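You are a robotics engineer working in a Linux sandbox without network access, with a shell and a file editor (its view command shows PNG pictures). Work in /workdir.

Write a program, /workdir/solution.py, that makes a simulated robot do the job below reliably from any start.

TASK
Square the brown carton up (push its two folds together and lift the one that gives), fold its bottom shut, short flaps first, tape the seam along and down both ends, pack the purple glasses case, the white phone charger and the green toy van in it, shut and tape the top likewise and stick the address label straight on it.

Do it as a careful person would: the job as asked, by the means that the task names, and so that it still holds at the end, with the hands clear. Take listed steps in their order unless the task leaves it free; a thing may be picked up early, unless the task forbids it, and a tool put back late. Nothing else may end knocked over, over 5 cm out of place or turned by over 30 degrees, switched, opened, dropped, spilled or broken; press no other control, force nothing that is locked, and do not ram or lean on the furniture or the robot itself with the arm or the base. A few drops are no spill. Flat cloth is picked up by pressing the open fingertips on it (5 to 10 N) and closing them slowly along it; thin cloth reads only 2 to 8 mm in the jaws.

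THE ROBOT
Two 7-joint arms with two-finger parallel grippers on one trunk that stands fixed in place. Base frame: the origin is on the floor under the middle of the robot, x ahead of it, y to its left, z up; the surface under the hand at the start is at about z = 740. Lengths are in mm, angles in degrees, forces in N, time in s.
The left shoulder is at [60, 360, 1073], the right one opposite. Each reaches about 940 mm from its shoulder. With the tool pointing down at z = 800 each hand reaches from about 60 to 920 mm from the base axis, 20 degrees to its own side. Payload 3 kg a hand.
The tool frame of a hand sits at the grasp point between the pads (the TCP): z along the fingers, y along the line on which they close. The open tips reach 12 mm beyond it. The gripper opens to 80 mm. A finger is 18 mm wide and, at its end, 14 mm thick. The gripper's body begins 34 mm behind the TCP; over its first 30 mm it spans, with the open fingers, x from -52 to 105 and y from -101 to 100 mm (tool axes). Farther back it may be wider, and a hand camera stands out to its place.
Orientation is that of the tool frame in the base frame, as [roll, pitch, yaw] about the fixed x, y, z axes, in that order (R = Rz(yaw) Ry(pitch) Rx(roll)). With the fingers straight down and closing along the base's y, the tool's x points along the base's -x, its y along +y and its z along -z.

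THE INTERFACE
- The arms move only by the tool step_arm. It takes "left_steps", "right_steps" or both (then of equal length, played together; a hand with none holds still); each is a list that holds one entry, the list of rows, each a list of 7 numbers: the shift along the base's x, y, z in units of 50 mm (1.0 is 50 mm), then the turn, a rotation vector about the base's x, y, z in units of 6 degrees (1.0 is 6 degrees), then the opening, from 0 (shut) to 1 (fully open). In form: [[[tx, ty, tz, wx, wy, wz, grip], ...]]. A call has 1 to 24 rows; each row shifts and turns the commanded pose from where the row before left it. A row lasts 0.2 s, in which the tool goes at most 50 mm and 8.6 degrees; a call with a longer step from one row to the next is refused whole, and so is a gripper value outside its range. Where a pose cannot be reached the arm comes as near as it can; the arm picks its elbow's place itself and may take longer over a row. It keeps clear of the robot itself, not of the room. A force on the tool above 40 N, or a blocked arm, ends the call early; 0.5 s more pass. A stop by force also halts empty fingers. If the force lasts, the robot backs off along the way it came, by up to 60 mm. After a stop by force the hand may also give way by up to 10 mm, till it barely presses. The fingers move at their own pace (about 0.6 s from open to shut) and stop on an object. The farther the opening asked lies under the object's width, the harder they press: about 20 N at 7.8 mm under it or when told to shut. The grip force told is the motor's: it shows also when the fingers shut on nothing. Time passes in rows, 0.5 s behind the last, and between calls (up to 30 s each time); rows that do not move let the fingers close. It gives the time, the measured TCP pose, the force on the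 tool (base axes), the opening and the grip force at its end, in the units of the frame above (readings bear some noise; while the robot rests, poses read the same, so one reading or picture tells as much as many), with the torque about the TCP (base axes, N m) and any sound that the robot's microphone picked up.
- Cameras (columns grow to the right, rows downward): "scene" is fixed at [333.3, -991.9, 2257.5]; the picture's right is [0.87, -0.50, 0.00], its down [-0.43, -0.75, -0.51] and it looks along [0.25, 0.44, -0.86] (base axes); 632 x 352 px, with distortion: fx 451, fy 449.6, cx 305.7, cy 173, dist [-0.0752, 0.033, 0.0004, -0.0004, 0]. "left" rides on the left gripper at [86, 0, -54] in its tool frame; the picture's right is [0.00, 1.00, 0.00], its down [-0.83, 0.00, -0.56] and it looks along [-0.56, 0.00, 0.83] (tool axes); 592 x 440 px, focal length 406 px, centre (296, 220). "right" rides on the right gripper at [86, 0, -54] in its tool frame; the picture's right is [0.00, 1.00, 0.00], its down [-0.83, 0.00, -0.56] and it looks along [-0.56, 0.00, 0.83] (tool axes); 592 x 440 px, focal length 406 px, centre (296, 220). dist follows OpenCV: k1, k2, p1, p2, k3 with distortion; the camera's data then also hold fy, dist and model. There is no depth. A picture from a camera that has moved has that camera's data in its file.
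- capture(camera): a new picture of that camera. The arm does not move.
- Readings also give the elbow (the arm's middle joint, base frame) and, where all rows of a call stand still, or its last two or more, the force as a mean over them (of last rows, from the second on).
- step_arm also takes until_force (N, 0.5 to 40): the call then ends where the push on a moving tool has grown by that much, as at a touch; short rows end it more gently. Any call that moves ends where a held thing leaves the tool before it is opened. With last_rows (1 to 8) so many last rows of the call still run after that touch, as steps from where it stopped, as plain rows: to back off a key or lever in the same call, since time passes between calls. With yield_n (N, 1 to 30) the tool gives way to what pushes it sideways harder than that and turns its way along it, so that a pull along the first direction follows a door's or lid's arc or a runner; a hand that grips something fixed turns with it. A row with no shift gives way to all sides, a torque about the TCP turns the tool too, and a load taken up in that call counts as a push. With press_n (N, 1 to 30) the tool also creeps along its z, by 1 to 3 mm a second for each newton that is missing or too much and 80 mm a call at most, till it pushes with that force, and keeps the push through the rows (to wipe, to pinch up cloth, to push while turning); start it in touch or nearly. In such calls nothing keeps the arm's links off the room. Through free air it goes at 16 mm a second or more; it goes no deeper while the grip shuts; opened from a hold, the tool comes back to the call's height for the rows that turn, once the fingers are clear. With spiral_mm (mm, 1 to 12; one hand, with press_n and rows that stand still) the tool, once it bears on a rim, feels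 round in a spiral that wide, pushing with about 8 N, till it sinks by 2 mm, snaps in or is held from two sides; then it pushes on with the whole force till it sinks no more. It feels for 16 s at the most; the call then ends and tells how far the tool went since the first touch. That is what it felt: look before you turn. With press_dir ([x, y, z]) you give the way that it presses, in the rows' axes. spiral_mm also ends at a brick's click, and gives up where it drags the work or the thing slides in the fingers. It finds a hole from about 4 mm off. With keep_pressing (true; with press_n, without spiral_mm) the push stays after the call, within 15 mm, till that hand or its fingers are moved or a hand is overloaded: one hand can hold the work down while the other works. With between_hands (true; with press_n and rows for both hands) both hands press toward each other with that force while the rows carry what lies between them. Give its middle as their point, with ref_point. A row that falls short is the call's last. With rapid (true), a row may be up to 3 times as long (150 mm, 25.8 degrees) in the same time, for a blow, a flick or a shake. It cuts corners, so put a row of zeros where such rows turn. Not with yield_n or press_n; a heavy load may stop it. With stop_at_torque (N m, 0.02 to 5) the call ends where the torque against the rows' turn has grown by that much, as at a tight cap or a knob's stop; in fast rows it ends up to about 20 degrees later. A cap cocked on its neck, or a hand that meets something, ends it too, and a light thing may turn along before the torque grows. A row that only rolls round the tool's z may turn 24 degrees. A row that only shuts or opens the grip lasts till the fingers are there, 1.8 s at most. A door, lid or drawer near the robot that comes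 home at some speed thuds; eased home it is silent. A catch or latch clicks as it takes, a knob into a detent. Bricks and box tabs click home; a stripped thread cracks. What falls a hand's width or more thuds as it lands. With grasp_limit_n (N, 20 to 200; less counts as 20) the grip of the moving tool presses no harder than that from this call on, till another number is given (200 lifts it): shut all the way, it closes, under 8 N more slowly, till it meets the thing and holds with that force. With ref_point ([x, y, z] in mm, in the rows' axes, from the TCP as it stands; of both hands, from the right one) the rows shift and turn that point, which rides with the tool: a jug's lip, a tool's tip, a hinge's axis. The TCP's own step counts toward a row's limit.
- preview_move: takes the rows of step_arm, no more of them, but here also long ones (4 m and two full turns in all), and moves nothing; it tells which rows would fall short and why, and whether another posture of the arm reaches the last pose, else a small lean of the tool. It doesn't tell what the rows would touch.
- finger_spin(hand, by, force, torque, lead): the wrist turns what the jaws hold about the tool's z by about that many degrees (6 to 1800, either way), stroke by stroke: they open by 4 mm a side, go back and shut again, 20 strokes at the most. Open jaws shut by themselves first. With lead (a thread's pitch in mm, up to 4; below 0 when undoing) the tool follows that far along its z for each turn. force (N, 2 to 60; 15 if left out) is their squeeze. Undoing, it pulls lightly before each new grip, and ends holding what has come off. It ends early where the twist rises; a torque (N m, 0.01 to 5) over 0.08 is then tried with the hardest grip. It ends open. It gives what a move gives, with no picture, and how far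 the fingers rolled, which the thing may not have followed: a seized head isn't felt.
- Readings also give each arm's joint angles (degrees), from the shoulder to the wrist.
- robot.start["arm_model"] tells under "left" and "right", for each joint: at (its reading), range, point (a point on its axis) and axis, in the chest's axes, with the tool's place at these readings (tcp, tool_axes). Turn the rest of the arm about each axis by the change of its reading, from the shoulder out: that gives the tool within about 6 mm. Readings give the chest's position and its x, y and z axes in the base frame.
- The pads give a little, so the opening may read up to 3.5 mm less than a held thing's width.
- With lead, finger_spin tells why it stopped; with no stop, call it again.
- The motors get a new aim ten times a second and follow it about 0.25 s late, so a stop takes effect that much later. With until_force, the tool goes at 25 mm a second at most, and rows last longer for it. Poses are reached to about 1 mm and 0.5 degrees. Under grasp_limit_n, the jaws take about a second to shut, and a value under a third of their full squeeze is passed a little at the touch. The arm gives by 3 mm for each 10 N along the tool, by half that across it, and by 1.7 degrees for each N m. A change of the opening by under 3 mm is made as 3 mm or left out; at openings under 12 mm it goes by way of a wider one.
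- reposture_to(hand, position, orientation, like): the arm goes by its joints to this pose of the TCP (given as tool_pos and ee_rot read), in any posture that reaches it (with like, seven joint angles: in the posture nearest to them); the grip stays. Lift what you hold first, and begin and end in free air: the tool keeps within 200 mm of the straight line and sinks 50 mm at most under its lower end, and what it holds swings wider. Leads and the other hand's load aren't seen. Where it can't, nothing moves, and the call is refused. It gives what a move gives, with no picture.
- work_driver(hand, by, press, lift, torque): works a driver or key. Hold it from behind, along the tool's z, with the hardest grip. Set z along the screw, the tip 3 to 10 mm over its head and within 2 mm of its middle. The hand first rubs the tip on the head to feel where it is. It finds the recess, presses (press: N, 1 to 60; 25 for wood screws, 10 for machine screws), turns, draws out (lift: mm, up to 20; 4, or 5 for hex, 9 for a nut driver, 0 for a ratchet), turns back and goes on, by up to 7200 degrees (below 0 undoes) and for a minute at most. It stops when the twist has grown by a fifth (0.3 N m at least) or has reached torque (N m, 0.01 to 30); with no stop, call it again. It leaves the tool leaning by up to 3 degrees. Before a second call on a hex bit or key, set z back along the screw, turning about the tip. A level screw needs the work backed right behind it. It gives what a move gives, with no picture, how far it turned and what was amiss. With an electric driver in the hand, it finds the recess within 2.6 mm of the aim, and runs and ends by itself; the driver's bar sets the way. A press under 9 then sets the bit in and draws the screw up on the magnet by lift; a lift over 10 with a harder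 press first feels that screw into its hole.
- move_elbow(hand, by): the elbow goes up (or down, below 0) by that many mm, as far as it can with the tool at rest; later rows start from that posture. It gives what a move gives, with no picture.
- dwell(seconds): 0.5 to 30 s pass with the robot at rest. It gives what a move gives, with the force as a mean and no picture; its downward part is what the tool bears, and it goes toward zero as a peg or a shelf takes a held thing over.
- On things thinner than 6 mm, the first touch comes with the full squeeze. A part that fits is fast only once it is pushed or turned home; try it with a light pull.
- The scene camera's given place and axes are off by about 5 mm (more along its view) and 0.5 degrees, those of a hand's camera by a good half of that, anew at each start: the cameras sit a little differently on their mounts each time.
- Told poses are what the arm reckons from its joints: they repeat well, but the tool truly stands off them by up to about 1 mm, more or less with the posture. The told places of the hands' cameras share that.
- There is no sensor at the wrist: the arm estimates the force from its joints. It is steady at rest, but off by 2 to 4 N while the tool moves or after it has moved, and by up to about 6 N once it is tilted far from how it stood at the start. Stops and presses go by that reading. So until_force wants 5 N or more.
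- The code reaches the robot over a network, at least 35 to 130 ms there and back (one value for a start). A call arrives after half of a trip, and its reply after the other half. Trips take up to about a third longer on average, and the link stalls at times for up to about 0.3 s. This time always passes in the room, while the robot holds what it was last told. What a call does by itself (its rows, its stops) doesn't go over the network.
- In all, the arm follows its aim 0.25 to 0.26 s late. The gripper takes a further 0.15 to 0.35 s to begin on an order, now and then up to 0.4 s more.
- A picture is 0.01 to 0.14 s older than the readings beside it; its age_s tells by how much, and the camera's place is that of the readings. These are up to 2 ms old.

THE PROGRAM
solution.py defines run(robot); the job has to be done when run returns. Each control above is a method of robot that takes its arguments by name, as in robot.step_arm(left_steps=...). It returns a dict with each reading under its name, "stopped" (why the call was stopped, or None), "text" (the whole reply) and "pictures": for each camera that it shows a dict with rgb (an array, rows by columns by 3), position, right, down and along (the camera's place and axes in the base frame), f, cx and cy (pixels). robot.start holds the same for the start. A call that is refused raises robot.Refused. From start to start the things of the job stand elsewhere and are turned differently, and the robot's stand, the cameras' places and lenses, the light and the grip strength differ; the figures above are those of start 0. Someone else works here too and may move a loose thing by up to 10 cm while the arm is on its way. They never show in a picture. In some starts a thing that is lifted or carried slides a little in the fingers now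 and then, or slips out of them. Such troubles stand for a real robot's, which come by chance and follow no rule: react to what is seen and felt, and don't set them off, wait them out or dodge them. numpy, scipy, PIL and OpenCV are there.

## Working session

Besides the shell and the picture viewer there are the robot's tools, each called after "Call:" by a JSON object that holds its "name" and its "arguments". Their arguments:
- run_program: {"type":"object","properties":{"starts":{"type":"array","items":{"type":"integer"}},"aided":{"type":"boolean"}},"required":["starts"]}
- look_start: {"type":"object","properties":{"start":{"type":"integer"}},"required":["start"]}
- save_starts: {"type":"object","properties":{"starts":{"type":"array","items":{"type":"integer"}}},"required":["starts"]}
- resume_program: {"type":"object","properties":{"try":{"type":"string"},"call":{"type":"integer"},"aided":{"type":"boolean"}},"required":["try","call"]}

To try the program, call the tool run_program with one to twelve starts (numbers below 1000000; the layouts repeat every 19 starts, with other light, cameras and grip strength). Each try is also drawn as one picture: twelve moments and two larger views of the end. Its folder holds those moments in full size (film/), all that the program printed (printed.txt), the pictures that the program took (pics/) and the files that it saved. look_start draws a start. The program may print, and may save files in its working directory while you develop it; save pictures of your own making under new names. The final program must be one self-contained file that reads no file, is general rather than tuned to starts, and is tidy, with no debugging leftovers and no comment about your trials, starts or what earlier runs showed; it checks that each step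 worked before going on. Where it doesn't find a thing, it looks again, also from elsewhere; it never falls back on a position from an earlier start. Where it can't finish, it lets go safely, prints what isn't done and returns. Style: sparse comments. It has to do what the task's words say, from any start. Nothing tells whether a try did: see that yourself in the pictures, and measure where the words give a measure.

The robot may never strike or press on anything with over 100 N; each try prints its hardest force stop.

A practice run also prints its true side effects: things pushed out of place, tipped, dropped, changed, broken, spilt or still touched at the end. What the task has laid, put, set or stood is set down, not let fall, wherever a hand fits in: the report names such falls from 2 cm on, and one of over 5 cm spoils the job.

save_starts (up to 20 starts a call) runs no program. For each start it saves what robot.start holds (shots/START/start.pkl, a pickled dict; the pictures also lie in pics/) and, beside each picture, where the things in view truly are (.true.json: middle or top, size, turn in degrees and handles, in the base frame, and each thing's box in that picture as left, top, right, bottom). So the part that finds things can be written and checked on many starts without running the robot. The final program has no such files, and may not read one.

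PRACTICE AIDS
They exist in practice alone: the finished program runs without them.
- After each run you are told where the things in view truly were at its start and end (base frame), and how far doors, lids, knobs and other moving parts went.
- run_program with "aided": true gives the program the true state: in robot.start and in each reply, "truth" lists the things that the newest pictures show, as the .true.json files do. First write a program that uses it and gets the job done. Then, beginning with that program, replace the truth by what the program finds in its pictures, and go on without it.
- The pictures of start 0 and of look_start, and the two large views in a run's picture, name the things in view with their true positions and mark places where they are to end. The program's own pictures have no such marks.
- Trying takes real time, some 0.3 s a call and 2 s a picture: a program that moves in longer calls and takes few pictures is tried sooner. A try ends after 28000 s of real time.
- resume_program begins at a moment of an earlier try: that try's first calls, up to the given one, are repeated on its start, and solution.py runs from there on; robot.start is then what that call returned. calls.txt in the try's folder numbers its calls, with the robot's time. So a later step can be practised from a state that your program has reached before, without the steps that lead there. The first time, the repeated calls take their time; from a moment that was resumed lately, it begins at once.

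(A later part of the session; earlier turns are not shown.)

```bash
cd /workdir; cat src/p2_vision.py; cat src/p3_plan.py
```

```text
# ---------------------------------------------------------------- seeing

CAMERA_PLACE = vec(86, 0, -54)
FINGER_MARKS = vec([59.8, 393], [532.2, 393])
FINGER_DEPTH = 85
FINGER_OUTLINE = np.int32([[0, 360], [60, 305], [160, 305], [165, 440], [0, 440]])
# The ranges of hue, of saturation and of brightness, the table's being 1.
COLOURS = {'table': (160, 212, .18, 1, .2, 9), 'card': (12, 52, .24, 1, .2, 9), 'white': (0, 360, 0, .17, .95, 9),
           'purple': (235, 305, .28, 1, .2, 9), 'green': (85, 160, .35, 1, .2, 9), 'red': (-25, 14, .35, 1, .35, 9),
           'slate': (198, 260, .05, 1, 0, .95), 'black': (-140, 150, 0, 1, 0, .3)}


def sample(image, points):
    x, y = np.float32(points - .5).transpose(2, 0, 1)
    return cv2.remap(image, x, y, cv2.INTER_LINEAR, borderMode=cv2.BORDER_REPLICATE)


def finger_mark(grey, guess, side):
    """The apex of the V in which an open finger's white body meets its black pad."""
    spots = np.mgrid[-36:37, -36:37].reshape(2, -1).T + guess
    arms = [unit((side * .48, -.88)), unit((side * .46, .89))]
    normals = [side * np.sign(a[1]) * vec(a[1], -a[0]) for a in arms]
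    contrast = []
    for a, n in zip(arms, normals):
        line = spots[:, None] + np.arange(6, 36, 2)[:, None] * a
        contrast.append((sample(grey, line - 2 * n) - sample(grey, line + 2 * n)).mean(1))
    apex = spots[np.argmax(np.minimum(*contrast))]
    across, offsets = np.arange(-5, 5.01, .25), []
    for a, n in zip(arms, normals):
        profile = sample(grey, apex + np.arange(10, 32)[:, None, None] * a + across[:, None] * n).mean(0)
        edge = -np.diff(profile)
        edge = np.maximum(0, edge - .3 * edge.max())
        offsets.append(n @ apex + edge @ (across[1:] - .125) / edge.sum())
    return np.linalg.solve(normals, offsets)


def calibrate(picture):
    """A hand camera's shift and roll on its mount and its colour gains, from the open fingers."""
    rgb = np.float32(picture['rgb'])
    a, b = (finger_mark(rgb.mean(2), m, s) for m, s in zip(FINGER_MARKS, (1, -1)))
    middle = vec(picture['cx'], picture['cy'])
    depth = FINGER_DEPTH * np.ptp(FINGER_MARKS[:, 0]) / np.linalg.norm(b - a)
    roll = rot(Z, -heading(b - a))
    nominal = FINGER_DEPTH * np.r_[(FINGER_MARKS.mean(0) - middle) / picture['f'], 1]
    seen = depth * np.r_[((a + b) / 2 - middle) / picture['f'], 1]
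    patch = np.mgrid[-3:4, -6:7].transpose(1, 2, 0)
    white = sample(rgb, np.vstack([patch + a - (10, 0), patch + b + (10, 0)])).mean((0, 1))
    return nominal - roll @ seen, roll, white.mean() / white


class View:
    """A picture of a hand camera, taken with open fingers."""

    def __init__(self, picture, calibration):
        shift, roll, gains = calibration
        axes = np.column_stack([picture['right'], picture['down'], picture['along']])
        self.place, self.axes = vec(picture['position']) + axes @ shift, axes @ roll
        self.f, self.middle = picture['f'], vec(picture['cx'], picture['cy'])
        self.rgb = rgb = cv2.GaussianBlur(np.float32(picture['rgb'] * gains / 255), (0, 0), .8)
        self.hsv = cv2.cvtColor(rgb, cv2.COLOR_RGB2HSV).transpose(2, 0, 1)
        h, s, v = self.hsv
        teal = v[(np.abs(h - 190) < 12) & (s > .25)]
        v /= np.median(teal) if teal.size > 5000 else .4
        self.known = np.ones(rgb.shape[:2], np.uint8)
        cv2.fillPoly(self.known, [FINGER_OUTLINE], 0)
        self.known &= self.known[:, ::-1]
        self.masks = {}

    def mask(self, colours):
        if colours not in self.masks:
            h, s, v = self.hsv
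            m = np.zeros(h.shape, bool)
            for h0, h1, s0, s1, v0, v1 in (COLOURS[c] for c in colours.split()):
                m |= ((h - h0) % 360 <= h1 - h0) & (s >= s0) & (s <= s1) & (v >= v0) & (v <= v1)
            m = cv2.morphologyEx(np.uint8(m), cv2.MORPH_CLOSE, np.ones((5, 5)))
            self.masks[colours] = m & self.known
        return self.masks[colours]

    def without(self, parts):
        """The same view with the outlines of these parts left out."""
        view, drawn = copy.copy(self), np.zeros_like(self.known)
        for part in parts:
            cv2.fillConvexPoly(drawn, cv2.convexHull(np.int32(self.project(part))), 1)
        view.known, view.masks = self.known & ~cv2.dilate(drawn, np.ones((9, 9))), {}
        return view

    def project(self, points):
        d = (points - self.place) @ self.axes
        return self.middle + self.f * d[..., :2] / np.maximum(d[..., 2:], 20)

    def hit(self, pixels, z):
        d = np.c_[(vec(pixels) + .5 - self.middle) / self.f, np.ones(len(pixels))] @ self.axes.T
        return self.place + d * (z - self.place[2]) / np.minimum(d[:, 2:], -.05)

    def redness(self, points):
        red, green, _ = sample(self.rgb, self.project(points)[None])[0].mean(0)
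        return np.log((red + .005) / (green + .005))

    def held_gun(self):
        """The row at which the held tape gun's plate begins, and how much of the picture its handle fills."""
        h, s, _ = self.hsv
        plate = ((np.abs(h - 33) < 14) & (s > .45))[240:, 410:440].mean(1) > .4
        return np.argmax(np.r_[plate, True]), self.mask('red')[220:300].mean()

    def shows(self, points):
        """The share of these points that lies within the picture."""
        return np.mean(np.all(np.abs(self.project(points) - self.middle) < self.middle, axis=1))

    def overlap(self, parts, colours, ring=0):
        """Counts the seen pixels, and those of that colour, in the outline of convex parts and in a ring round it."""
        outlines = [self.project(part) - .5 for part in parts]
        corners = np.vstack(outlines)
        x0, y0 = np.maximum(corners.min(0) - ring - 1, 0).astype(int)
        x1, y1 = np.minimum(corners.max(0) + ring + 2, self.known.shape[::-1]).astype(int)
        if x1 <= x0 or y1 <= y0:
            return np.zeros(4)
        drawn = np.zeros((y1 - y0, x1 - x0), np.uint8)
        for outline in outlines:
            cv2.fillConvexPoly(drawn, cv2.convexHull(np.int32(np.round((outline - (x0, y0)) * 16))), 1, shift=4)
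        known, mask = self.known[y0:y1, x0:x1], self.mask(colours)[y0:y1, x0:x1]
        rim = cv2.dilate(drawn, np.ones((2 * ring + 1,) * 2)) - drawn if ring else drawn[:1, :1]
        return vec([cv2.countNonZero(a & b) if a.shape == b.shape else 0 for a in (drawn, rim) for b in (known, mask)])

    def seeds(self, colours, z, width):
        """Middles of the patches of that colour that are about so wide, as points at the height z."""
        room = cv2.distanceTransform(self.mask(colours), cv2.DIST_L2, 5)
        found = []
        for _ in range(30):
            _, r, _, pixel = cv2.minMaxLoc(room)
            if r < 4:
                break
            point = self.hit([pixel], z)[0]
            if .25 < r * ((point - self.place) @ self.axes[:, 2]) / self.f / width < .95:
                found.append(point)
            cv2.circle(room, pixel, int(1.5 * r), 0, -1)
        return found

    def table(self):
        """The outline of the part of the table that is seen."""
        m = cv2.morphologyEx(self.mask('table'), cv2.MORPH_OPEN, np.ones((9, 9)))
        outline = max(cv2.findContours(m, cv2.RETR_EXTERNAL, cv2.CHAIN_APPROX_SIMPLE)[0], key=cv2.contourArea)
        return self.hit(outline[:, 0], TABLE)[:, :2]


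def inside(outline, p):
    return cv2.pointPolygonTest(outline, (float(p[0]), float(p[1])), True)


def block(xs, ys, zs):
    return vec(list(itertools.product(xs, ys, zs)))


def rounded(length, width, r, zs, x=0, y=0):
    return vec([(x + np.sign(cos(a)) * (length / 2 - r) + r * cos(a), y + np.sign(sin(a)) * (width / 2 - r) + r * sin(a), z)
                for a in range(9, 360, 18) for z in zs])


class Shape:
    """A thing's looks. Its pose is x, y, turn and whatever else build takes."""

    def __init__(self, name, colours, build, height, width, turns, extra=(), ground=None):
        self.name, self.colours, self.build, self.ground = name, colours, build, ground
        self.height, self.width, self.turns, self.extra = height, width, turns, extra

    def parts(self, pose):
        c, s = cos(pose[2]), sin(pose[2])
        turn = vec([c, s, 0], [-s, c, 0], Z)
        return [part @ turn + at(pose, TABLE) for part in self.build(*pose[3:])]

    def score(self, views, pose):
        """Near 1 where the colour fills the outline and ends there."""
        parts = self.parts(pose)
        area, filled, rim, spilt = sum(v.overlap(parts, self.colours, 4 if self.width < 100 else 10) for v in views)
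        if area < 300 or max(v.shows(np.vstack(parts)) for v in views) < .35:
            return 0
        score = filled / area - spilt / max(rim, 1)
        if self.ground:
            _, _, rim, ground = sum(v.overlap(parts, self.ground, 7) for v in views)
            score -= max(0, .5 - ground / max(rim, 1))
        return score

    def fit(self, views, pose, scale=12):
        def misfit(q):
            area, filled, _, _ = sum(v.overlap(self.parts(q), self.colours) for v in views)
            return area - 2 * filled

        pose = vec(pose)
        for s in (scale, 3):
            simplex = np.vstack([pose, pose + np.diag([s, s, s * .6] + [s * .6] * (len(pose) - 3))])
            pose = minimize(misfit, pose, method='Nelder-Mead',
                            options={'initial_simplex': simplex, 'xatol': .15, 'fatol': np.inf, 'maxfev': 350}).x
        return self.score(views, pose), pose

    def search(self, views, table, near=None):
        """The best fit: at the pose near if it fits there, else anywhere on the table."""
        if near is not None and len(near) != 3 + len(self.extra):
            near = np.r_[near[:3], self.extra]
        fits = [] if near is None else [self.fit(views, near)]
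        if fits and fits[0][0] > .8:
            return fits[0]
        extra = self.extra if near is None else near[3:]
        spots = [p for v in views for p in v.seeds(self.colours, TABLE + self.height, self.width)
                 if inside(table, p) > 15 and p[0] < 1000]
        guesses = [np.r_[p[:2], a, extra] for p in spots for a in self.turns]
        guesses.sort(key=lambda q: -self.score(views, q))
        return max(fits + [self.fit(views, q) for q in guesses[:5]], key=lambda f: f[0], default=(0, None))


# The carton: lengths between its creases, its board, and its pivots' heights when it stands on its flaps or its bottom.
LONG, SHORT, BOARD, FLAP = 240, 170, 3.5, 86
HALF_LONG, HALF_SHORT = (LONG + BOARD) / 2, (SHORT + BOARD) / 2
HIGH_RIM, LOW_RIM = TABLE + 182.5, TABLE + 98.5


def tube(shear):
    """The four walls with their flaps unfolded: along the long walls, across them, along the creases."""
    a, b = vec(LONG / 2, 0, 0), SHORT / 2 * level(shear)
    corners = [-a - b, a - b, a + b, b - a]
    walls = []
    for i, (p, q) in enumerate(zip(corners, corners[1:] + corners[:1])):
        along = unit(q - p)
        out, half = BOARD * np.cross(along, Z), 132.5 if i % 2 else 136
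        walls.append(vec([c + o + w * Z for c in (p + along, q - along) for o in (0, out) for w in (-half, half)]))
    return walls


def lying(shear):
    lift = BOARD + SHORT / 2 * sin(shear)
    return [wall[:, (0, 2, 1)] + lift * Z for wall in tube(shear)]


def standing(shear):
    return [np.vstack(tube(shear)) + 136 * Z]


def box(rim, long_flaps=(90, 90), short_flaps=(90, 90)):
    """The squared carton, seam along x, with its upper flaps folded in by these angles."""
    h = rim - TABLE
    parts = [block((-123.5, 123.5), (-88.5, 88.5), (0, h + BOARD))]
    for s, a, b in zip((1, -1), long_flaps, short_flaps):
        parts.append(vec([(x, s * (HALF_SHORT - r * sin(a)), h + BOARD + r * cos(a)) for x in (-119, 119) for r in (0, FLAP)]))
        parts.append(vec([(s * (HALF_LONG - r * sin(b)), y, h + r * cos(b)) for y in (-84, 84) for r in (0, FLAP)]))
    return parts


def rigid(*parts):
    return lambda: parts


HALF_TURN, FULL_TURN, ABOUT_X = range(0, 180, 20), range(0, 360, 20), range(-30, 31, 15)
LYING = Shape('carton', 'card', lying, 12, 272, range(-135, -44, 15), (2,))
STANDING = Shape('carton', 'card black', standing, 136, 200, range(-120, -59, 15), (27,))
BOTTOM_UP = Shape('carton', 'card black', lambda a, b: box(HIGH_RIM, (a, b)), 186, 177, ABOUT_X, (47, 47))
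OPEN_BOX = Shape('carton', 'card black purple', lambda a, b, c, d: box(LOW_RIM, (a, b), (c, d)), 140, 200, ABOUT_X,
                 (0, 0, 0, 0))
SHUT_BOX = Shape('carton', 'card black', lambda a, b: box(LOW_RIM, (a, b)), 102, 177, ABOUT_X, (47, 47))
GUN = Shape('tape gun', 'red', rigid(rounded(72, 72, 36, (57,)), rounded(132, 21.5, 6, (16, 43), -120.5, -27)),
            57, 72, range(-180, 180, 6))
LABEL, STUCK_LABEL = (Shape('label', 'white', rigid(block((-57.3, 57.3), (-38.3, 38.3), (z,))), z, 76, range(-80, 81, 20),
                            ground=ground) for z, ground in ((75, 'slate'), (104, 'card')))
CASE = Shape('glasses case', 'purple', rigid(np.vstack([rounded(152, 52.7, 14, (9, 28.5)), rounded(142, 43, 9, (0, 36))])),
             18, 55, HALF_TURN)
CHARGER = Shape('charger', 'white', rigid(np.vstack([rounded(54, 46, 6, (5, 25)), rounded(50, 42, 4, (2, 28))])),
                14, 55, HALF_TURN)
VAN = Shape('toy van', 'white green', rigid(block((-42, 42), (-18, 18), (6, 20)), block((-42, 26), (-17, 17), (20, 38))),
            20, 45, FULL_TURN)


# ---------------------------------------------------------------- room for the hands

def grid(spacing, *spans):
    return block(*(np.linspace(a, b, int(np.ceil(abs(b - a) / spacing)) + 1) for a, b in spans))


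FINGER = np.vstack([grid(10, (-9, 9), (0, 14), (-8, 12)), grid(13, (-10, 10), (0, 25), (-34, -22))])
BODY = np.vstack([grid(20, (-20, 20), (-102, 102), (-100, -34)), grid(18, (-52, -28), (-17, 17), (-78, -42)),
                  grid(16, (76, 108), (-16, 16), (-77, -45)), grid(30, (-44, 44), (-44, 44), (-198, -108))])


def hand_points(p, R, gap):
    finger = FINGER + gap / 2 * Y
    return np.vstack([finger, finger * (1, -1, 1), BODY]) @ R.T + p


def placed(points, pose):
    return points @ rot(Z, pose[2]).T + at(pose, TABLE)


# Rounded blocks in a thing's own frame: x, y, length, width, bottom, top, corner radius.
BULK = {'tape gun': [(0, 0, 110, 110, 0, 58, 55), (-121, -27, 132, 22, 0, 44, 5), (-60, -14, 50, 52, 0, 12, 0),
                     (68, -40, 105, 68, 0, 55, 12)],
        'label': [(26, 0, 120, 118, 0, 75, 4), (-38, 0, 38, 76, 71, 77, 0)],
        'flat carton': [(0, 0, 414, 272, 0, 13, 0)],
        'open carton': [(0, 0, 256, 320, 0, 190, 0)],
        'glasses case': [(0, 0, 152, 54, 0, 36, 14)],
        'charger': [(0, 0, 54, 46, 0, 28, 6), (0, 0, 84, 16, 8, 20, 0)],
        'toy van': [(0, 0, 88, 39, 0, 38, 2)]}


def clearance(points, things):
    """The least distance of the points from things given as {name: pose}."""
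    least = 99.0
    for name, pose in things.items():
        local = (points - at(pose, TABLE)) @ rot(Z, pose[2])
        for x, y, length, width, bottom, top, r in BULK[name]:
            d = np.abs(local - (x, y, (top + bottom) / 2)) - (length / 2 - r, width / 2 - r, (top - bottom) / 2)
            side = np.hypot(*np.maximum(d[:, :2], 0).T) + np.minimum(d[:, :2].max(1), 0) - r
            apart = np.hypot(np.maximum(side, 0), np.maximum(d[:, 2], 0)) + np.minimum(np.maximum(side, d[:, 2]), 0)
            least = min(least, apart.min())
    return least


class Item:
    """A thing to pack: its size, the height of the grip and the grip's offsets from its middle, the packing one first."""
    LEAN = 23

    def __init__(self, shape, length, width, height, grip, offsets):
        self.shape, self.name = shape, shape.name
        self.width, self.grip, self.offsets = width, grip, offsets
        self.gap = width + 22
        self.top = grid(20, (-length / 2, length / 2), (-width / 2, width / 2), (height, height))

    def grasp(self, pose, lean, offset):
        d = level(pose[2])
        return at(pose, TABLE + self.grip) + offset * d, down(d, lean)

    def hover(self, pose, lean):
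        p, R = self.grasp(pose, lean, 0)
        return p + R @ vec(30, 0, -130), R

    def room(self, pose, lean, offset, others):
        p, R = self.grasp(pose, lean, offset)
        limits = (reach_left('left', p, R), reach_left('left', *self.hover(pose, lean)),
                  172 - abs(azimuth('left', R) - MID_AZIMUTH['left']))
        points = np.vstack([hand_points(p, R, self.gap), placed(self.top, pose)])
        return min(*limits, clearance(np.vstack([points - k * R[:, 2] for k in (0, 25, 55)]), others))

    def best_grasp(self, pose, others, packing, facing=180):
        """The room round the best grasp, and the pose as that grasp faces it, its lean and its offset."""
        options = []
        for turn, lean, offset in itertools.product((0, 180), (self.LEAN,) if packing else (self.LEAN, 10, 0, -12, -22),
                                                    self.offsets[:1] if packing else self.offsets):
            q = vec(pose[0], pose[1], pose[2] + turn)
            room = self.room(q, lean, offset, others)
            effort = (abs(azimuth('left', down(level(q[2]))) - facing) + 3 * abs(lean - self.LEAN)
                      + 5 * abs(offset - self.offsets[0]))
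            options.append((min(room, 13) - effort / 100, room, q, lean, offset))
        return max(options, key=lambda o: o[0])[1:]

    def best_spot(self, pose, lean, offset, others, table, least_y):
        """A free place to the left of least_y from which it can be taken for packing."""
        spots = []
        for x, y, turn in itertools.product(range(560, 870, 15), np.arange(least_y + 25, 460, 15), range(90, 271, 45)):
            q = vec(x, y, turn)
            top = placed(self.top, q)
            room = min(top[:, 1].min() - least_y + 4, min(inside(table, c) for c in top[[0, len(top) // 2, -1]]) - 30)
            if room > 0:
                apart = clearance(top, others)
                effort = np.hypot(x - pose[0], y - pose[1]) + abs(turn - azimuth('left', down(level(pose[2])))) / 2
                spots.append((min(room, apart - 20, 10) + min(apart, 70) / 10 - effort / 60, q))
        spots.sort(key=lambda s: -s[0])

        def merit(spot):
            room = min(self.room(spot[1], lean, offset, others), self.best_grasp(spot[1], others, True)[0])
            return spot[0] + 2 * min(room, 10)

        if not spots:
            raise Trouble(f'there is no room to put the {self.name} aside')
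        return max(spots[:80], key=merit)[1]


ITEMS = (Item(CHARGER, 84, 46, 28, 25, (0, -8, 8)), Item(VAN, 88, 38, 38, 32, (0, -12, 12)),
         Item(CASE, 152, 53, 36, 29, (7, -10, 28, -28, 45, -45)))


def folds(pose, shear=None):
    """The left and right folds of the lying carton, as they stand or with the right one lifted, and its long axis."""
    u = level(pose[2])
    left = at(pose, TABLE + BOARD) - (LONG + SHORT * cos(pose[3])) / 2 * u
    shear = pose[3] if shear is None else shear
    return left, left + (LONG + SHORT * cos(shear)) * u + SHORT * sin(shear) * Z, u


def on_folds(pose, shear=None, squeeze=0, lean=8):
    """Both hands' poses with their fingertips' edges against the folds."""
    left, right, u = folds(pose, shear)
    corner, Rl, Rr = vec(-9, 0, 12), down(-u, -lean), down(u, -8)
    return (left + squeeze * u + max(0, lean - 8) * .05 * Z - Rl @ corner, Rl, 60), (right - squeeze * u - Rr @ corner, Rr, 60)


def askew(pose):
    return abs(pose[2] + 90) > 6


def room_at_folds(pose, others):
    """The room for the hands to turn the flat carton square to the table or, once it is, to open it."""
    room = []
    for turn in np.linspace(pose[2], -90, 3) if askew(pose) else pose[2:3]:
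        q = vec(*pose[:2], turn, pose[3])
        hands = [*on_folds(q, squeeze=-10), on_folds(q, lean=8 if askew(pose) else 21)[0]]
        room += [reach_left(h, p + rise * Z, R) for h, (p, R, _) in zip(HANDS, hands) for rise in (0, 150)]
        room += [clearance(np.vstack([hand_points(*h) for h in hands]), others),
                 clearance(placed(grid(25, (-207, 207), (-136, 136), (8, 8)), q), others) - 3]
    return min(room)


def place_to_open(pose, others, near_edge):
    """The place that the flat carton is best slid to; its own, if that will do."""
    def room(q):
        return min(room_at_folds(q, others), q[0] - near_edge - 65, 16 if askew(q) else min(q[0] - 635, 16))

    if room(pose) > 6:
        return pose
    return max((pose + (x, y, 0, 0) for x in range(-120, 61, 10) for y in range(-40, 101, 10)),
               key=lambda q: room(q) - np.hypot(*(q - pose)[:2]) / 15)
```

```bash
cd /workdir; cat src/dbg.py src/mk.py; ls dev; ls runs | tail -30; nproc
```

```text
# ==== DEV ONLY ====
import pickle, json, sys, base64, traceback, builtins, time
np.set_printoptions(precision=1, suppress=True, linewidth=200)
JOINTS = True
DBG = {'calls': 0, 'truth': {}, 'pics': 0}
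def log(*a):
    with open('log.txt', 'a') as f: builtins.print(*a, file=f)
class Spy:
    def __init__(s, r): s._r = r; s.start = r.start; s.Refused = r.Refused; s._t(r.start)
    def _t(s, o):
        t = o.get('truth') or []
        if isinstance(t, dict): t = t['things']
        if t: DBG['truth'] = {x['name']: x for x in t}
        DBG['last'] = o
    def __getattr__(s, n):
        def f(**k):
            DBG['calls'] += 1
            o = getattr(s._r, n)(**k); s._t(o)
            if n == 'capture':
                p = o['pictures'][k['camera']]; name = 'v%03d%s' % (DBG['calls'], k['camera'][0])
                cv2.imwrite(name + '.png', p['rgb'][..., ::-1])
                json.dump({**{a: np.asarray(v).tolist() for a, v in p.items() if a != 'rgb'}, 'truth': DBG['truth']}, open(name + '.json', 'w'))
            elif n in ('step_arm', 'reposture_to'):
                fr = sys._getframe(1)
                while isinstance(fr.f_locals.get('self'), Arms): fr = fr.f_back
                odd = [l for l in o['text'].split('\n') if l and not l.startswith(('left_', 'right_', 'right j', 'left j', 'chest', 'clock', 'stops so far'))]
                hs = ' '.join('%s %s F%s g%.1f/%.0f' % (h[0].upper(), ','.join('%.0f' % x for x in o[h + '_tool_pos']), ','.join('%.0f' % x for x in o[h + '_ft_force']), o[h + '_finger_gap'], o[h + '_grasp_force']) + (' q' + ','.join('%.0f' % x for x in o[h + '_joint angles']) if JOINTS else '') for h in HANDS if h + '_steps' in k or k.get('hand') == h)
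                log('%d t%.0f %s:%d' % (DBG['calls'], o['clock'], fr.f_code.co_name, fr.f_lineno - JOBLINE), hs, angles(), ' '.join(odd)[:150])
            return o
        return f
def angles():
    T = DBG['truth']; s = ' '.join(''.join(w[0] for w in n.split()[2:]) + '%.0f' % t['now'] for n, t in sorted(T.items()) if 'now' in t and (abs(t['now']) > 2.5 and ('flap' in n or 'left wall' in n) and not ('bottom' in n and abs(t['now'] - 90) < 2) and not ('wall' in n and abs(t['now'] - 89) < 2)))
    return '|' + s + ' ' + carton()
def carton():
    T = DBG['truth']
    for e in ('bottom', 'top'):
        for a, b in (('front', 'back'), ('left', 'right')):
            A_, B_ = T.get(f'brown carton {a} {e} flap'), T.get(f'brown carton {b} {e} flap')
            if A_ and B_:
                c = (vec(A_['pivot']) + vec(B_['pivot'])) / 2
                return '@%.0f,%.0f,%.0f %s%.0f' % (*c, e[0] + a[0], wrap(heading(A_['axis']), 180))
    return ''
TRUE = {'glasses case': 'purple glasses case', 'charger': 'white phone charger', 'toy van': 'green toy van', 'label': 'address label', 'tape gun': 'red tape gun'}
_search = Shape.search
def search(self, views, table, near=None):
    t0 = time.process_time(); s, q = _search(self, views, table, near); t = DBG['truth'].get(TRUE.get(self.name))
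    log('   see', self.name, '%.2f' % s, q, 'true', (t['centre'], t['yaw'], t.get('tilt')) if t else angles(), '%.1fs' % (time.process_time() - t0))
    return s, q
Shape.search = search
def _logged(cls, name, fmt):
    f = getattr(cls, name)
    def g(s, *a, **k):
        r = f(s, *a, **k); log('   ' + fmt(s, r, *a)); return r
    setattr(cls, name, g)
_logged(View, 'held_gun', lambda s, r: 'gun %d %.3f' % r)
_logged(View, 'redness', lambda s, r, p: 'redness %.2f' % r)
_logged(Job, 'look_in', lambda s, r, it: 'look_in %s %s x%.0f true %s' % (r, s.pose[it.name], s.along_carton(s.pose[it.name]), DBG['truth'].get(TRUE[it.name], {}).get('centre')))
def run(robot):
    robot = Spy(robot); job = Job(robot); steps = job.steps(); first = 0
    if STATES:
        key = min(STATES, key=lambda k: np.abs(vec(k) - np.r_[robot.start['clock'], robot.start['left_tool_pos'], robot.start['right_tool_pos']]).sum())
        st = pickle.loads(base64.b64decode(STATES[key])); first = st.pop('next'); DBG['calls'] = st.pop('calls')
        job.arms.aim, job.arms.grip = st.pop('aim'), st.pop('grip')
        st.pop('holding', None)
        job.__dict__.update(st)
    names = [s.__name__ for _, s in steps]
    if isinstance(first, str): first = names.index(first)
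    for i in range(first, len(steps)):
        log('==', names[i])
        def step():
            try: return steps[i][1]()
            except Exception as why:
                log('FAILED', traceback.format_exc()[-700:] if not isinstance(why, Trouble) else why); builtins.print('FAILED', names[i], why)
                for c in ('scene', 'left', 'right'): robot.capture(camera=c)
                raise
        try:
            if job.attempt(step): return
        except Exception: return
        if SHOTS: robot.capture(camera='scene')
        st = {k: v for k, v in job.__dict__.items() if k not in ('robot', 'arms')}
        st.update(aim=job.arms.aim, grip=job.arms.grip, next=names[i + 1] if i + 1 < len(names) else len(names), calls=DBG['calls'])
        o = job.arms.now
        pickle.dump(((o['clock'], *o['left_tool_pos'], *o['right_tool_pos']), st), open(f'st_{names[i]}.pkl', 'wb'))
        log('== done', names[i], 'call', DBG['calls'], 'real', time.strftime('%H:%M:%S'), 'site', job.site, 'edge', job.near_edge)
        if names[i] == STOP: return
    builtins.print('ALL DONE', round(job.arms.now['clock']))
"""mk.py final | mk.py dev [stop=NAME] [from=RUNGLOB:STAGE] [shots] [letgo]"""
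import sys,glob,pickle,base64,py_compile
P=['p1_base','p2_vision','p3_plan','p4_job']
parts=[open(f'/workdir/src/{p}.py').read() for p in P]; s=''.join(parts)
if sys.argv[1]=='dev':
    o=dict((a.split('=')+[1])[:2] for a in sys.argv[2:]); ST={}
    if 'from' in o:
        g,n=o['from'].split(':')
        for f in sorted(glob.glob(f'/workdir/runs/{g}*/st_{n}.pkl')):
            k,st=pickle.load(open(f,'rb')); ST[k]=base64.b64encode(pickle.dumps(st)).decode(); print(f,'call',st['calls'])
        assert ST
    s+=f"\nSTATES={ST!r}\nSTOP={o.get('stop')!r}\nSHOTS={'shots' in o}\nLETGO={'letgo' in o}\nJOBLINE={sum(p.count(chr(10)) for p in parts[:3])}\n"+open('/workdir/src/dbg.py').read()
    if 'extra' in o: s+=open(o['extra']).read()
open('/workdir/solution.py','w').write(s); py_compile.compile('/workdir/solution.py',doraise=True)
e1.py
e2.py
e3.py
e4.py
ev.py
fake.py
fk.sh
gun.py
guns.json
kin.py
lay.py
left.json
lg
lib0.py
mk.sh
mm.py
mont.py
off.py
src_046
src_047
st.py
t_cross.py
t_feed.py
t_fing.py
t_in.py
t_mask.py
t_shape.py
t_vis.py
t_vis2.py
t_vis3.py
t_wb.py
t_wrist.py
tails.py
tv.py
vis0.py
x_hug.py
x_tails.py
038_start17
038_start9
039_start16
039_start17
039_start9
040_start9
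041_start9
042_start9
043_start9
044_start9
045_start9
046_start9
047_start114
047_start117
047_start121
047_start127
047_start128
047_start131
048_start115
048_start116
048_start118
048_start119
048_start120
048_start122
048_start124
048_start125
048_start126
048_start130
048_start136
048_start147
2
```

```bash
cd /workdir; cat dev/lg; dev/lg 048_start116 tape_bottom | head -70; cat runs/048_start116/printed.txt | head -20; ls runs/048_start116 | head -80 | tr '\n' ' '
```

```text
#!/usr/bin/env python3
"""lg RUNGLOB [stage[,stage]|-] [q]   ; '-' = summary only"""
import sys,glob,re
for d in sorted(glob.glob(f'/workdir/runs/{sys.argv[1]}*')):
    print('#',d.split('/')[-1]); L=open(d+'/log.txt').read().split('\n'); want=sys.argv[2].split(',') if sys.argv[2:] else None; cur=None; last=''
    if want==['last']: want=[[l.split()[1] for l in L if l.startswith('== ') and 'done' not in l][-1]]
    for i,l in enumerate(L):
        if l.startswith('== ') and not l.startswith('== done'): cur=l.split()[1]
        if 'q' not in sys.argv[3:]: l=re.sub(r' q-?\d+(,-?\d+){6}','',l)
        l=re.sub(r'stopped in row (\d+) \((\w+) hand\): the force on the tool changed.*','TOUCH',l).replace('-0,','0,').replace('-0 ','0 ')
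        if want==['-']:
            if l.startswith('FAILED') or 'stopped' in l or 'reach' in l: print(cur,l[:220])
            elif l.startswith('== done'): last+=' %s:%s'%(l.split()[2],l.split()[4])
            elif l.startswith('   see') and float(re.search(r' (-?\d\.\d\d) ',l)[1])<.78: print(cur,l[:150])
        elif want is None or cur in want: print(l[:210])
    if last: print(last)
# 048_start116
== tape_bottom
89 t200 look_from:43 L 622,18,1167 F0,0,1 g80.0/0 R 623,-283,1167 F0,0,-1 g80.0/0 |bbf53 fbf48 lbf88 rbf88 @650,-131,927 bf0 
   see carton 0.97 [ 652.4 -132.6    0.4   59.1   49.6] true |bbf53 fbf48 lbf88 rbf88 @650,-131,927 bf0 0.1s
92 t204 tape:469 L 572,-131,1026 F0,0,1 g80.0/0 R 623,-413,1168 F-1,1,0 g80.0/0 |bbf53 fbf48 lbf88 rbf88 @650,-131,927 bf0 
93 t206 tape:470 L 572,-133,941 F-3,2,15 g78.7/0 | @650,-132,927 bf0 
94 t207 tape:471 L 572,-133,941 F-3,2,16 g78.7/0 | @650,-132,927 bf0 
95 t208 tape:471 L 572,-133,941 F-3,2,16 g78.7/0 | @650,-132,927 bf0 
96 t211 look_from:43 R 751,-593,939 F-1,1,-1 g80.0/0 | @650,-132,927 bf0 
   see tape gun 0.94 [ 833.  -559.5    5.9] true ([802.0, -571.0, 769.0], 7.0, 0) 0.0s
98 t213 take_gun:440 R 763,-593,829 F0,2,-1 g50.1/0 | @650,-132,927 bf0 
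99 t216 take:113 R 763,-592,769 F-1,1,-1 g50.1/0 | @650,-132,927 bf0 
100 t218 take:114 R 763,-593,770 F-1,1,-1 g22.0/23 | @650,-132,927 bf0 
101 t220 take:118 R 763,-593,899 F-1,0,-4 g22.0/23 | @650,-132,927 bf0 
   gun 47 0.359
103 t226 tape:477 R 850,-201,1071 F-3,0,-5 g22.0/23 | @650,-132,927 bf0 
104 t227 tape:477 R 849,-131,1056 F-2,0,-6 g22.0/23 | @650,-132,927 bf0 
   gun 48 0.231
106 t230 tape:481 R 734,-471,1001 F-2,-1,-4 g22.0/23 | @650,-132,927 bf0 
107 t234 put:128 R 762,-593,899 F-1,1,-4 g22.0/23 | @650,-132,927 bf0 
108 t236 lower:104 R 763,-593,780 F-2,0,-2 g22.0/24 | @650,-132,927 bf0 
109 t237 lower:105 R 763,-594,772 F-2,0,-2 g22.0/22 |bbf86 fbf85 @650,-132,927 bf0 TOUCH
110 t240 release:135 R 762,-593,902 F-3,1,-2 g50.1/0 |bbf86 fbf85 @650,-132,927 bf0 
111 t243 look_from:43 R 752,-594,939 F-2,1,-1 g80.0/0 |bbf85 fbf85 @650,-132,927 bf0 
   see tape gun 0.94 [ 834.7 -560.9    5. ] true ([803.0, -571.0, 769.0], 6.0, 0) 0.0s
113 t244 take_gun:440 R 763,-593,829 F-2,2,-1 g50.1/0 |bbf85 fbf85 @650,-132,927 bf0 
114 t247 take:113 R 763,-593,769 F-2,-1,0 g50.1/0 |bbf85 fbf85 @650,-132,927 bf0 
115 t249 take:114 R 763,-593,769 F-1,0,1 g22.0/23 |bbf85 fbf85 @650,-132,927 bf0 
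116 t251 take:118 R 763,-593,898 F0,0,-5 g22.0/23 |bbf85 fbf85 @650,-132,927 bf0 
   gun 49 0.348
118 t257 tape:477 R 848,-201,1071 F-2,1,-5 g22.0/24 |bbf85 fbf85 @650,-132,927 bf0 
119 t258 tape:477 R 848,-130,1055 F-2,0,-7 g22.0/23 |bbf85 fbf85 @650,-132,927 bf0 
   gun 50 0.206
121 t262 tape:481 R 732,-473,1000 F-3,0,-6 g22.0/23 |bbf85 fbf85 @650,-133,927 bf0 
122 t266 put:128 R 762,-593,899 F-2,1,-6 g22.0/23 |bbf85 fbf85 @651,-133,927 bf0 
123 t267 lower:104 R 762,-594,779 F0,1,-3 g22.0/23 |bbf85 fbf85 @651,-133,927 bf0 
124 t269 lower:105 R 762,-594,772 F-2,1,-4 g22.0/23 |bbf82 fbf81 @651,-132,927 bf0 TOUCH
125 t272 release:135 R 762,-593,901 F-1,1,0 g50.1/0 |bbf82 fbf81 @651,-133,927 bf0 
126 t274 look_from:43 R 754,-595,939 F-2,2,-2 g80.0/0 |bbf82 fbf81 @651,-133,927 bf0 
   see tape gun 0.93 [ 833.9 -559.5    5.2] true ([802.0, -570.0, 769.0], 6.0, 0) 0.0s
128 t276 take_gun:440 R 763,-593,829 F-2,2,0 g50.1/0 |bbf82 fbf81 @651,-133,927 bf0 
129 t278 take:113 R 763,-592,769 F-2,0,1 g50.1/0 |bbf82 fbf81 @651,-133,927 bf0 
130 t281 take:114 R 763,-593,770 F-1,0,2 g22.0/23 |bbf82 fbf81 @651,-133,927 bf0 
131 t283 take:118 R 763,-592,898 F-2,2,-6 g22.0/23 |bbf82 fbf81 @651,-133,927 bf0 
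   gun 49 0.357
133 t288 tape:477 R 850,-202,1072 F-2,0,-7 g22.0/22 |bbf82 fbf81 @651,-133,927 bf0 
134 t290 tape:477 R 848,-131,1055 F-1,-1,-6 g22.0/23 |bbf82 fbf80 @651,-132,927 bf0 
   gun 50 0.223
136 t291 tape:485 R 847,-130,1052 F-2,-2,-6 g22.0/23 |bbf82 fbf80 @651,-133,927 bf0 
137 t293 tape:486 R 835,-132,1081 F1,0,-6 g22.2/23 |bbf82 fbf80 @650,-132,927 bf1 
138 t294 tape:489 R 853,-131,1080 F-3,1,-6 g22.0/24 |bbf82 fbf80 @650,-132,927 bf1 
139 t296 tape:485 R 847,-131,1052 F-2,1,-5 g22.0/23 |bbf82 fbf80 @650,-133,927 bf1 
140 t298 tape:486 R 831,-132,1080 F1,1,-6 g22.6/23 |bbf82 fbf80 @650,-132,927 bf1 
141 t299 tape:489 R 852,-130,1081 F-1,1,-6 g22.0/23 |bbf81 fbf80 @650,-132,927 bf1 
142 t301 tape:485 R 848,-131,1052 F-1,1,-6 g22.0/23 |bbf81 fbf80 @650,-132,927 bf1 
143 t304 tape:486 R 827,-131,1080 F0,-1,-6 g23.0/24 |bbf81 fbf80 @650,-132,927 bf1 
144 t305 tape:489 R 852,-130,1080 F-2,1,-5 g22.0/24 |bbf81 fbf80 @650,-132,927 bf1 
FAILED the tape did not take
148 t309 put_back:764 R 816,-388,1140 F-1,0,-6 g22.0/23 |bbf81 fbf80 @650,-132,927 bf1 
149 t313 put:128 R 763,-593,898 F-1,-1,-6 g22.0/23 |bbf82 fbf80 @650,-132,927 bf1 
150 t314 lower:104 R 763,-593,779 F-3,0,-3 g22.0/23 |bbf82 fbf80 @650,-132,927 bf1 
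151 t316 lower:105 R 763,-594,772 F-2,0,-2 g22.0/23 |bbf79 fbf77 @650,-132,927 bf1 TOUCH
152 t319 release:135 R 762,-593,902 F-3,1,-1 g50.1/0 |bbf79 fbf77 @651,-132,927 bf1 
153 t321 release:135 R 763,-593,962 F-1,0,-3 g75.0/0 |bbf78 fbf77 @651,-132,927 bf1 
154 t323 let_go:790 R 762,-593,1100 F-2,1,-1 g75.0/0 |bbf78 fbf77 @651,-132,927 bf1 
155 t325 let_go:793 R 536,-490,1176 F-1,2,-1 g75.0/0 |bbf78 fbf77 @651,-132,927 bf1 
156 t327 release:135 L 572,-134,1009 F-1,0,2 g80.0/0 |bbf53 fbf53 @650,-133,927 bf1 
157 t328 let_go:790 L 573,-134,1097 F1,1,0 g80.0/0 |bbf53 fbf53 @650,-133,927 bf1 
158 t330 let_go:793 L 536,171,1176 F0,0,0 g80.0/0 |bbf53 fbf53 @650,-133,927 bf1 
159 t334 look_from:43 L 623,16,1168 F-1,1,2 g80.0/0 R 623,-283,1167 F-1,0,0 g80.0/0 |bbf53 fbf53 @650,-133,927 bf1 
FAILED tape_bottom the tape did not take
FAILED tape_bottom the tape did not take
FAILED tape_bottom the tape did not take
FAILED tape_bottom the tape did not take
calls.txt film film.png log.txt pics printed.txt solution.py st_clear_table.pkl st_erect.pkl st_fold_bottom_long_flaps.pkl st_fold_bottom_short_flaps.pkl st_survey.pkl v002l.json v002l.png v003r.json v003r.png v005l.json v005l.png v015l.json v015l.png v026r.json v026r.png v032l.json v032l.png v033r.json v033r.png v041l.json v041l.png v042r.json v042r.png v053l.json v053l.png v054r.json v054r.png v087l.json v087l.png v088r.json v088r.png v090l.json v090l.png v091r.json v091r.png v097r.json v097r.png v102r.json v102r.png v105r.json v105r.png v112r.json v112r.png v117r.json v117r.png v120r.json v120r.png v127r.json v127r.png v132r.json v132r.png v135r.json v135r.png v145s.json v145s.png v146l.json v146l.png v147r.json v147r.png v160l.json v160l.png v161r.json v161r.png v167r.json v167r.png v172r.json v172r.png v175r.json v175r.png v182r.json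 v182r.png v187r.json v187r.png 
```

```bash
cd /workdir; dev/lg 048_start126 tape_bottom q | head -70; python3 dev/tails.py '048_start12[26]'
```

```text
# 048_start126
== tape_bottom
89 t200 look_from:43 L 620,-26,1167 F0,3,2 g80.0/0 q23,27,18,67,-12,90,-50 R 621,-327,1167 F0,0,1 g80.0/0 q-41,0,46,104,-5,76,-83 |bbf53 fbf48 @650,-178,927 bf0 
   see carton 0.92 [ 650.4 -175.6   -0.9   53.9   56.5] true |bbf53 fbf48 @650,-178,927 bf0 0.1s
92 t203 tape:469 L 571,-175,1027 F0,1,2 g80.0/0 q41,38,8,69,-5,73,48 R 621,-457,1166 F-2,1,0 g80.0/0 q-46,1,38,104,-6,75,-96 |bbf53 fbf48 @650,-178,927 bf0 
93 t206 tape:470 L 571,-176,942 F0,1,14 g79.2/0 q41,42,8,76,-6,62,48 | @650,-178,927 bf0 
94 t206 tape:471 L 571,-176,942 F0,1,15 g79.2/0 q41,42,8,76,-6,62,48 | @650,-178,927 bf0 
95 t207 tape:471 L 571,-176,942 F0,1,15 g79.2/0 q41,42,8,76,-6,62,48 | @650,-178,927 bf0 
96 t210 look_from:43 R 783,-612,938 F-1,-1,2 g80.0/0 q-34,52,24,63,-20,69,-38 | @650,-178,927 bf0 
   see tape gun 0.90 [ 842.9 -551.4   26.6] true ([817.0, -577.0, 769.0], 27.0, 0) 0.0s
98 t212 take_gun:440 R 790,-610,828 F-1,-1,1 g49.9/0 q-33,61,23,62,-23,60,-36 | @650,-178,927 bf0 
99 t215 take:113 R 790,-609,768 F-1,0,3 g49.9/0 q-31,68,21,59,-24,57,-36 | @650,-178,927 bf0 
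100 t217 take:114 R 789,-610,768 F-2,2,2 g21.8/35 q-31,68,21,59,-24,57,-36 | @650,-178,927 bf0 
101 t219 take:118 R 790,-609,897 F-2,0,-3 g21.8/35 q-32,56,23,62,-20,66,-37 | @650,-178,927 bf0 
   gun 91 0.276
103 t226 tape:477 R 846,-286,1078 F3,2,-2 g21.8/35 q-27,69,43,45,50,86,79 | @650,-178,927 bf0 
104 t227 tape:477 R 847,-181,1053 F3,1,-2 g21.8/35 q-22,68,44,53,52,76,76 | @650,-178,927 bf0 
   gun 89 0.276
106 t228 tape:485 R 846,-179,1051 F3,2,-2 g21.8/35 q-22,68,44,53,53,76,78 | @650,-178,927 bf0 
107 t231 tape:486 R 834,-181,1079 F7,3,-4 g22.2/35 q-25,62,45,61,54,74,76 | @650,-178,927 bf0 heard: rip
108 t234 tape:492 R 819,-180,1120 F3,3,-1 g21.8/35 q-28,56,47,66,56,74,74 | @650,-178,927 bf0 
109 t237 tape:493 R 773,-178,1125 F4,4,7 g21.8/35 q-37,49,52,82,59,70,61 | @650,-178,927 bf0 heard: rip
110 t239 tape:494 R 728,-177,1125 F3,2,7 g21.8/35 q-44,42,55,95,63,69,53 | @650,-178,927 bf0 heard: rip
111 t244 tape:497 L 651,-112,947 F-1,2,2 g80.0/0 q-1,46,44,95,22,28,-82 | @650,-178,927 bf0 
112 t245 tape:499 L 652,-112,944 F-2,4,14 g80.0/0 q-1,46,44,95,22,28,-82 | @650,-178,927 bf0 
113 t246 tape:500 L 652,-112,944 F-2,4,16 g80.0/0 q-1,46,44,95,22,28,-82 | @650,-178,927 bf0 
114 t247 tape:500 L 652,-112,944 F-3,4,18 g80.0/0 q-1,46,44,95,22,28,-82 | @650,-178,927 bf0 
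115 t252 tape:501 R 550,-175,1078 F3,3,6 g21.8/35 q-74,21,76,133,77,74,-8 | @650,-178,927 bf0 heard: rip
116 t254 tape:501 R 516,-174,1059 F2,3,6 g21.8/34 q-80,18,80,139,80,76,-20 | @650,-178,927 bf0 heard: rip
117 t257 tape:502 R 397,-172,1059 F3,3,5 g21.8/36 q-121,31,119,161,76,66,-21 | @650,-178,927 bf0 heard: rip, rip
118 t262 tape:503 R 351,-172,1005 F1,3,-1 g21.8/35 q-119,30,113,168,76,67,-45 | @650,-178,927 bf0 heard: rip
119 t263 tape:505 R 356,-172,981 F-5,2,-2 g22.2/35 q-109,22,103,166,79,72,-50 | @654,-178,927 bf1 heard: rip
120 t266 tape:508 R 391,-173,1022 F-2,2,-2 g22.2/35 q-115,25,111,161,78,70,-24 | @654,-178,927 bf1 heard: rip
121 t268 tape:508 R 424,-174,1045 F0,3,-2 g22.2/34 q-113,23,111,156,78,72,-7 | @654,-178,927 bf1 heard: rip, snap
122 t270 tape:513 R 396,-173,1041 F2,2,-3 g22.2/35 q-118,28,115,161,77,69,-8 | @654,-178,927 bf1 
123 t272 tape:514 R 426,-434,1138 F2,1,-2 g22.2/35 q-132,40,98,137,42,92,10 | @654,-178,927 bf1 
124 t275 put:128 R 790,-610,897 F-1,1,-2 g21.8/35 q-44,63,46,61,-43,72,-29 | @654,-178,927 bf1 
125 t277 lower:104 R 791,-610,777 F0,-2,-2 g21.8/35 q-41,74,42,57,-46,64,-29 | @654,-178,927 bf1 
126 t278 lower:105 R 791,-610,768 F0,0,-2 g21.8/35 q-41,74,42,57,-46,63,-29 | @654,-178,927 bf1 TOUCH
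127 t282 release:135 R 790,-609,898 F0,0,0 g49.9/0 q-43,62,44,61,-40,71,-30 | @654,-178,927 bf1 
128 t284 look_from:43 R 779,-613,939 F0,0,2 g80.0/0 q-46,58,48,63,-41,74,-30 | @654,-179,927 bf1 
   see tape gun 0.90 [ 844.6 -552.5   26.6] true ([819.0, -578.0, 769.0], 27.0, 0) 0.0s
130 t286 release:135 L 654,-62,992 F1,2,0 g80.0/0 q-10,38,48,101,25,32,-84 | @654,-179,927 bf1 
131 t292 look_from:43 L 501,-113,1017 F-2,0,0 g80.0/0 q36,20,12,100,-5,60,49 R 799,-257,1017 F0,-1,2 g80.0/0 q-28,59,67,64,-53,85,-143 | @654,-179,927 bf1 
132 t293 look_from:43 L 501,-113,1017 F-2,2,0 g80.0/0 q36,20,12,100,-5,60,49 R 800,-238,1018 F0,0,2 g80.0/0 q-25,60,67,63,-54,86,-149 | @654,-179,927 bf1 
   redness 0.43
   redness 0.20
   redness 0.76
   redness 0.43
135 t296 look_from:43 L 620,-25,1168 F-1,1,2 g80.0/0 q22,28,19,67,-12,90,-50 R 620,-325,1167 F-1,-1,0 g80.0/0 q-78,22,96,103,-28,82,-68 | @654,-179,927 bf1 
   see carton 0.94 [ 652.9 -177.5    0.1   85.8   93.9] true | @654,-179,927 bf1 0.1s
== done tape_bottom call 137 real 04:31:56 site [ 648.  -174.9    0. ] edge 533
```

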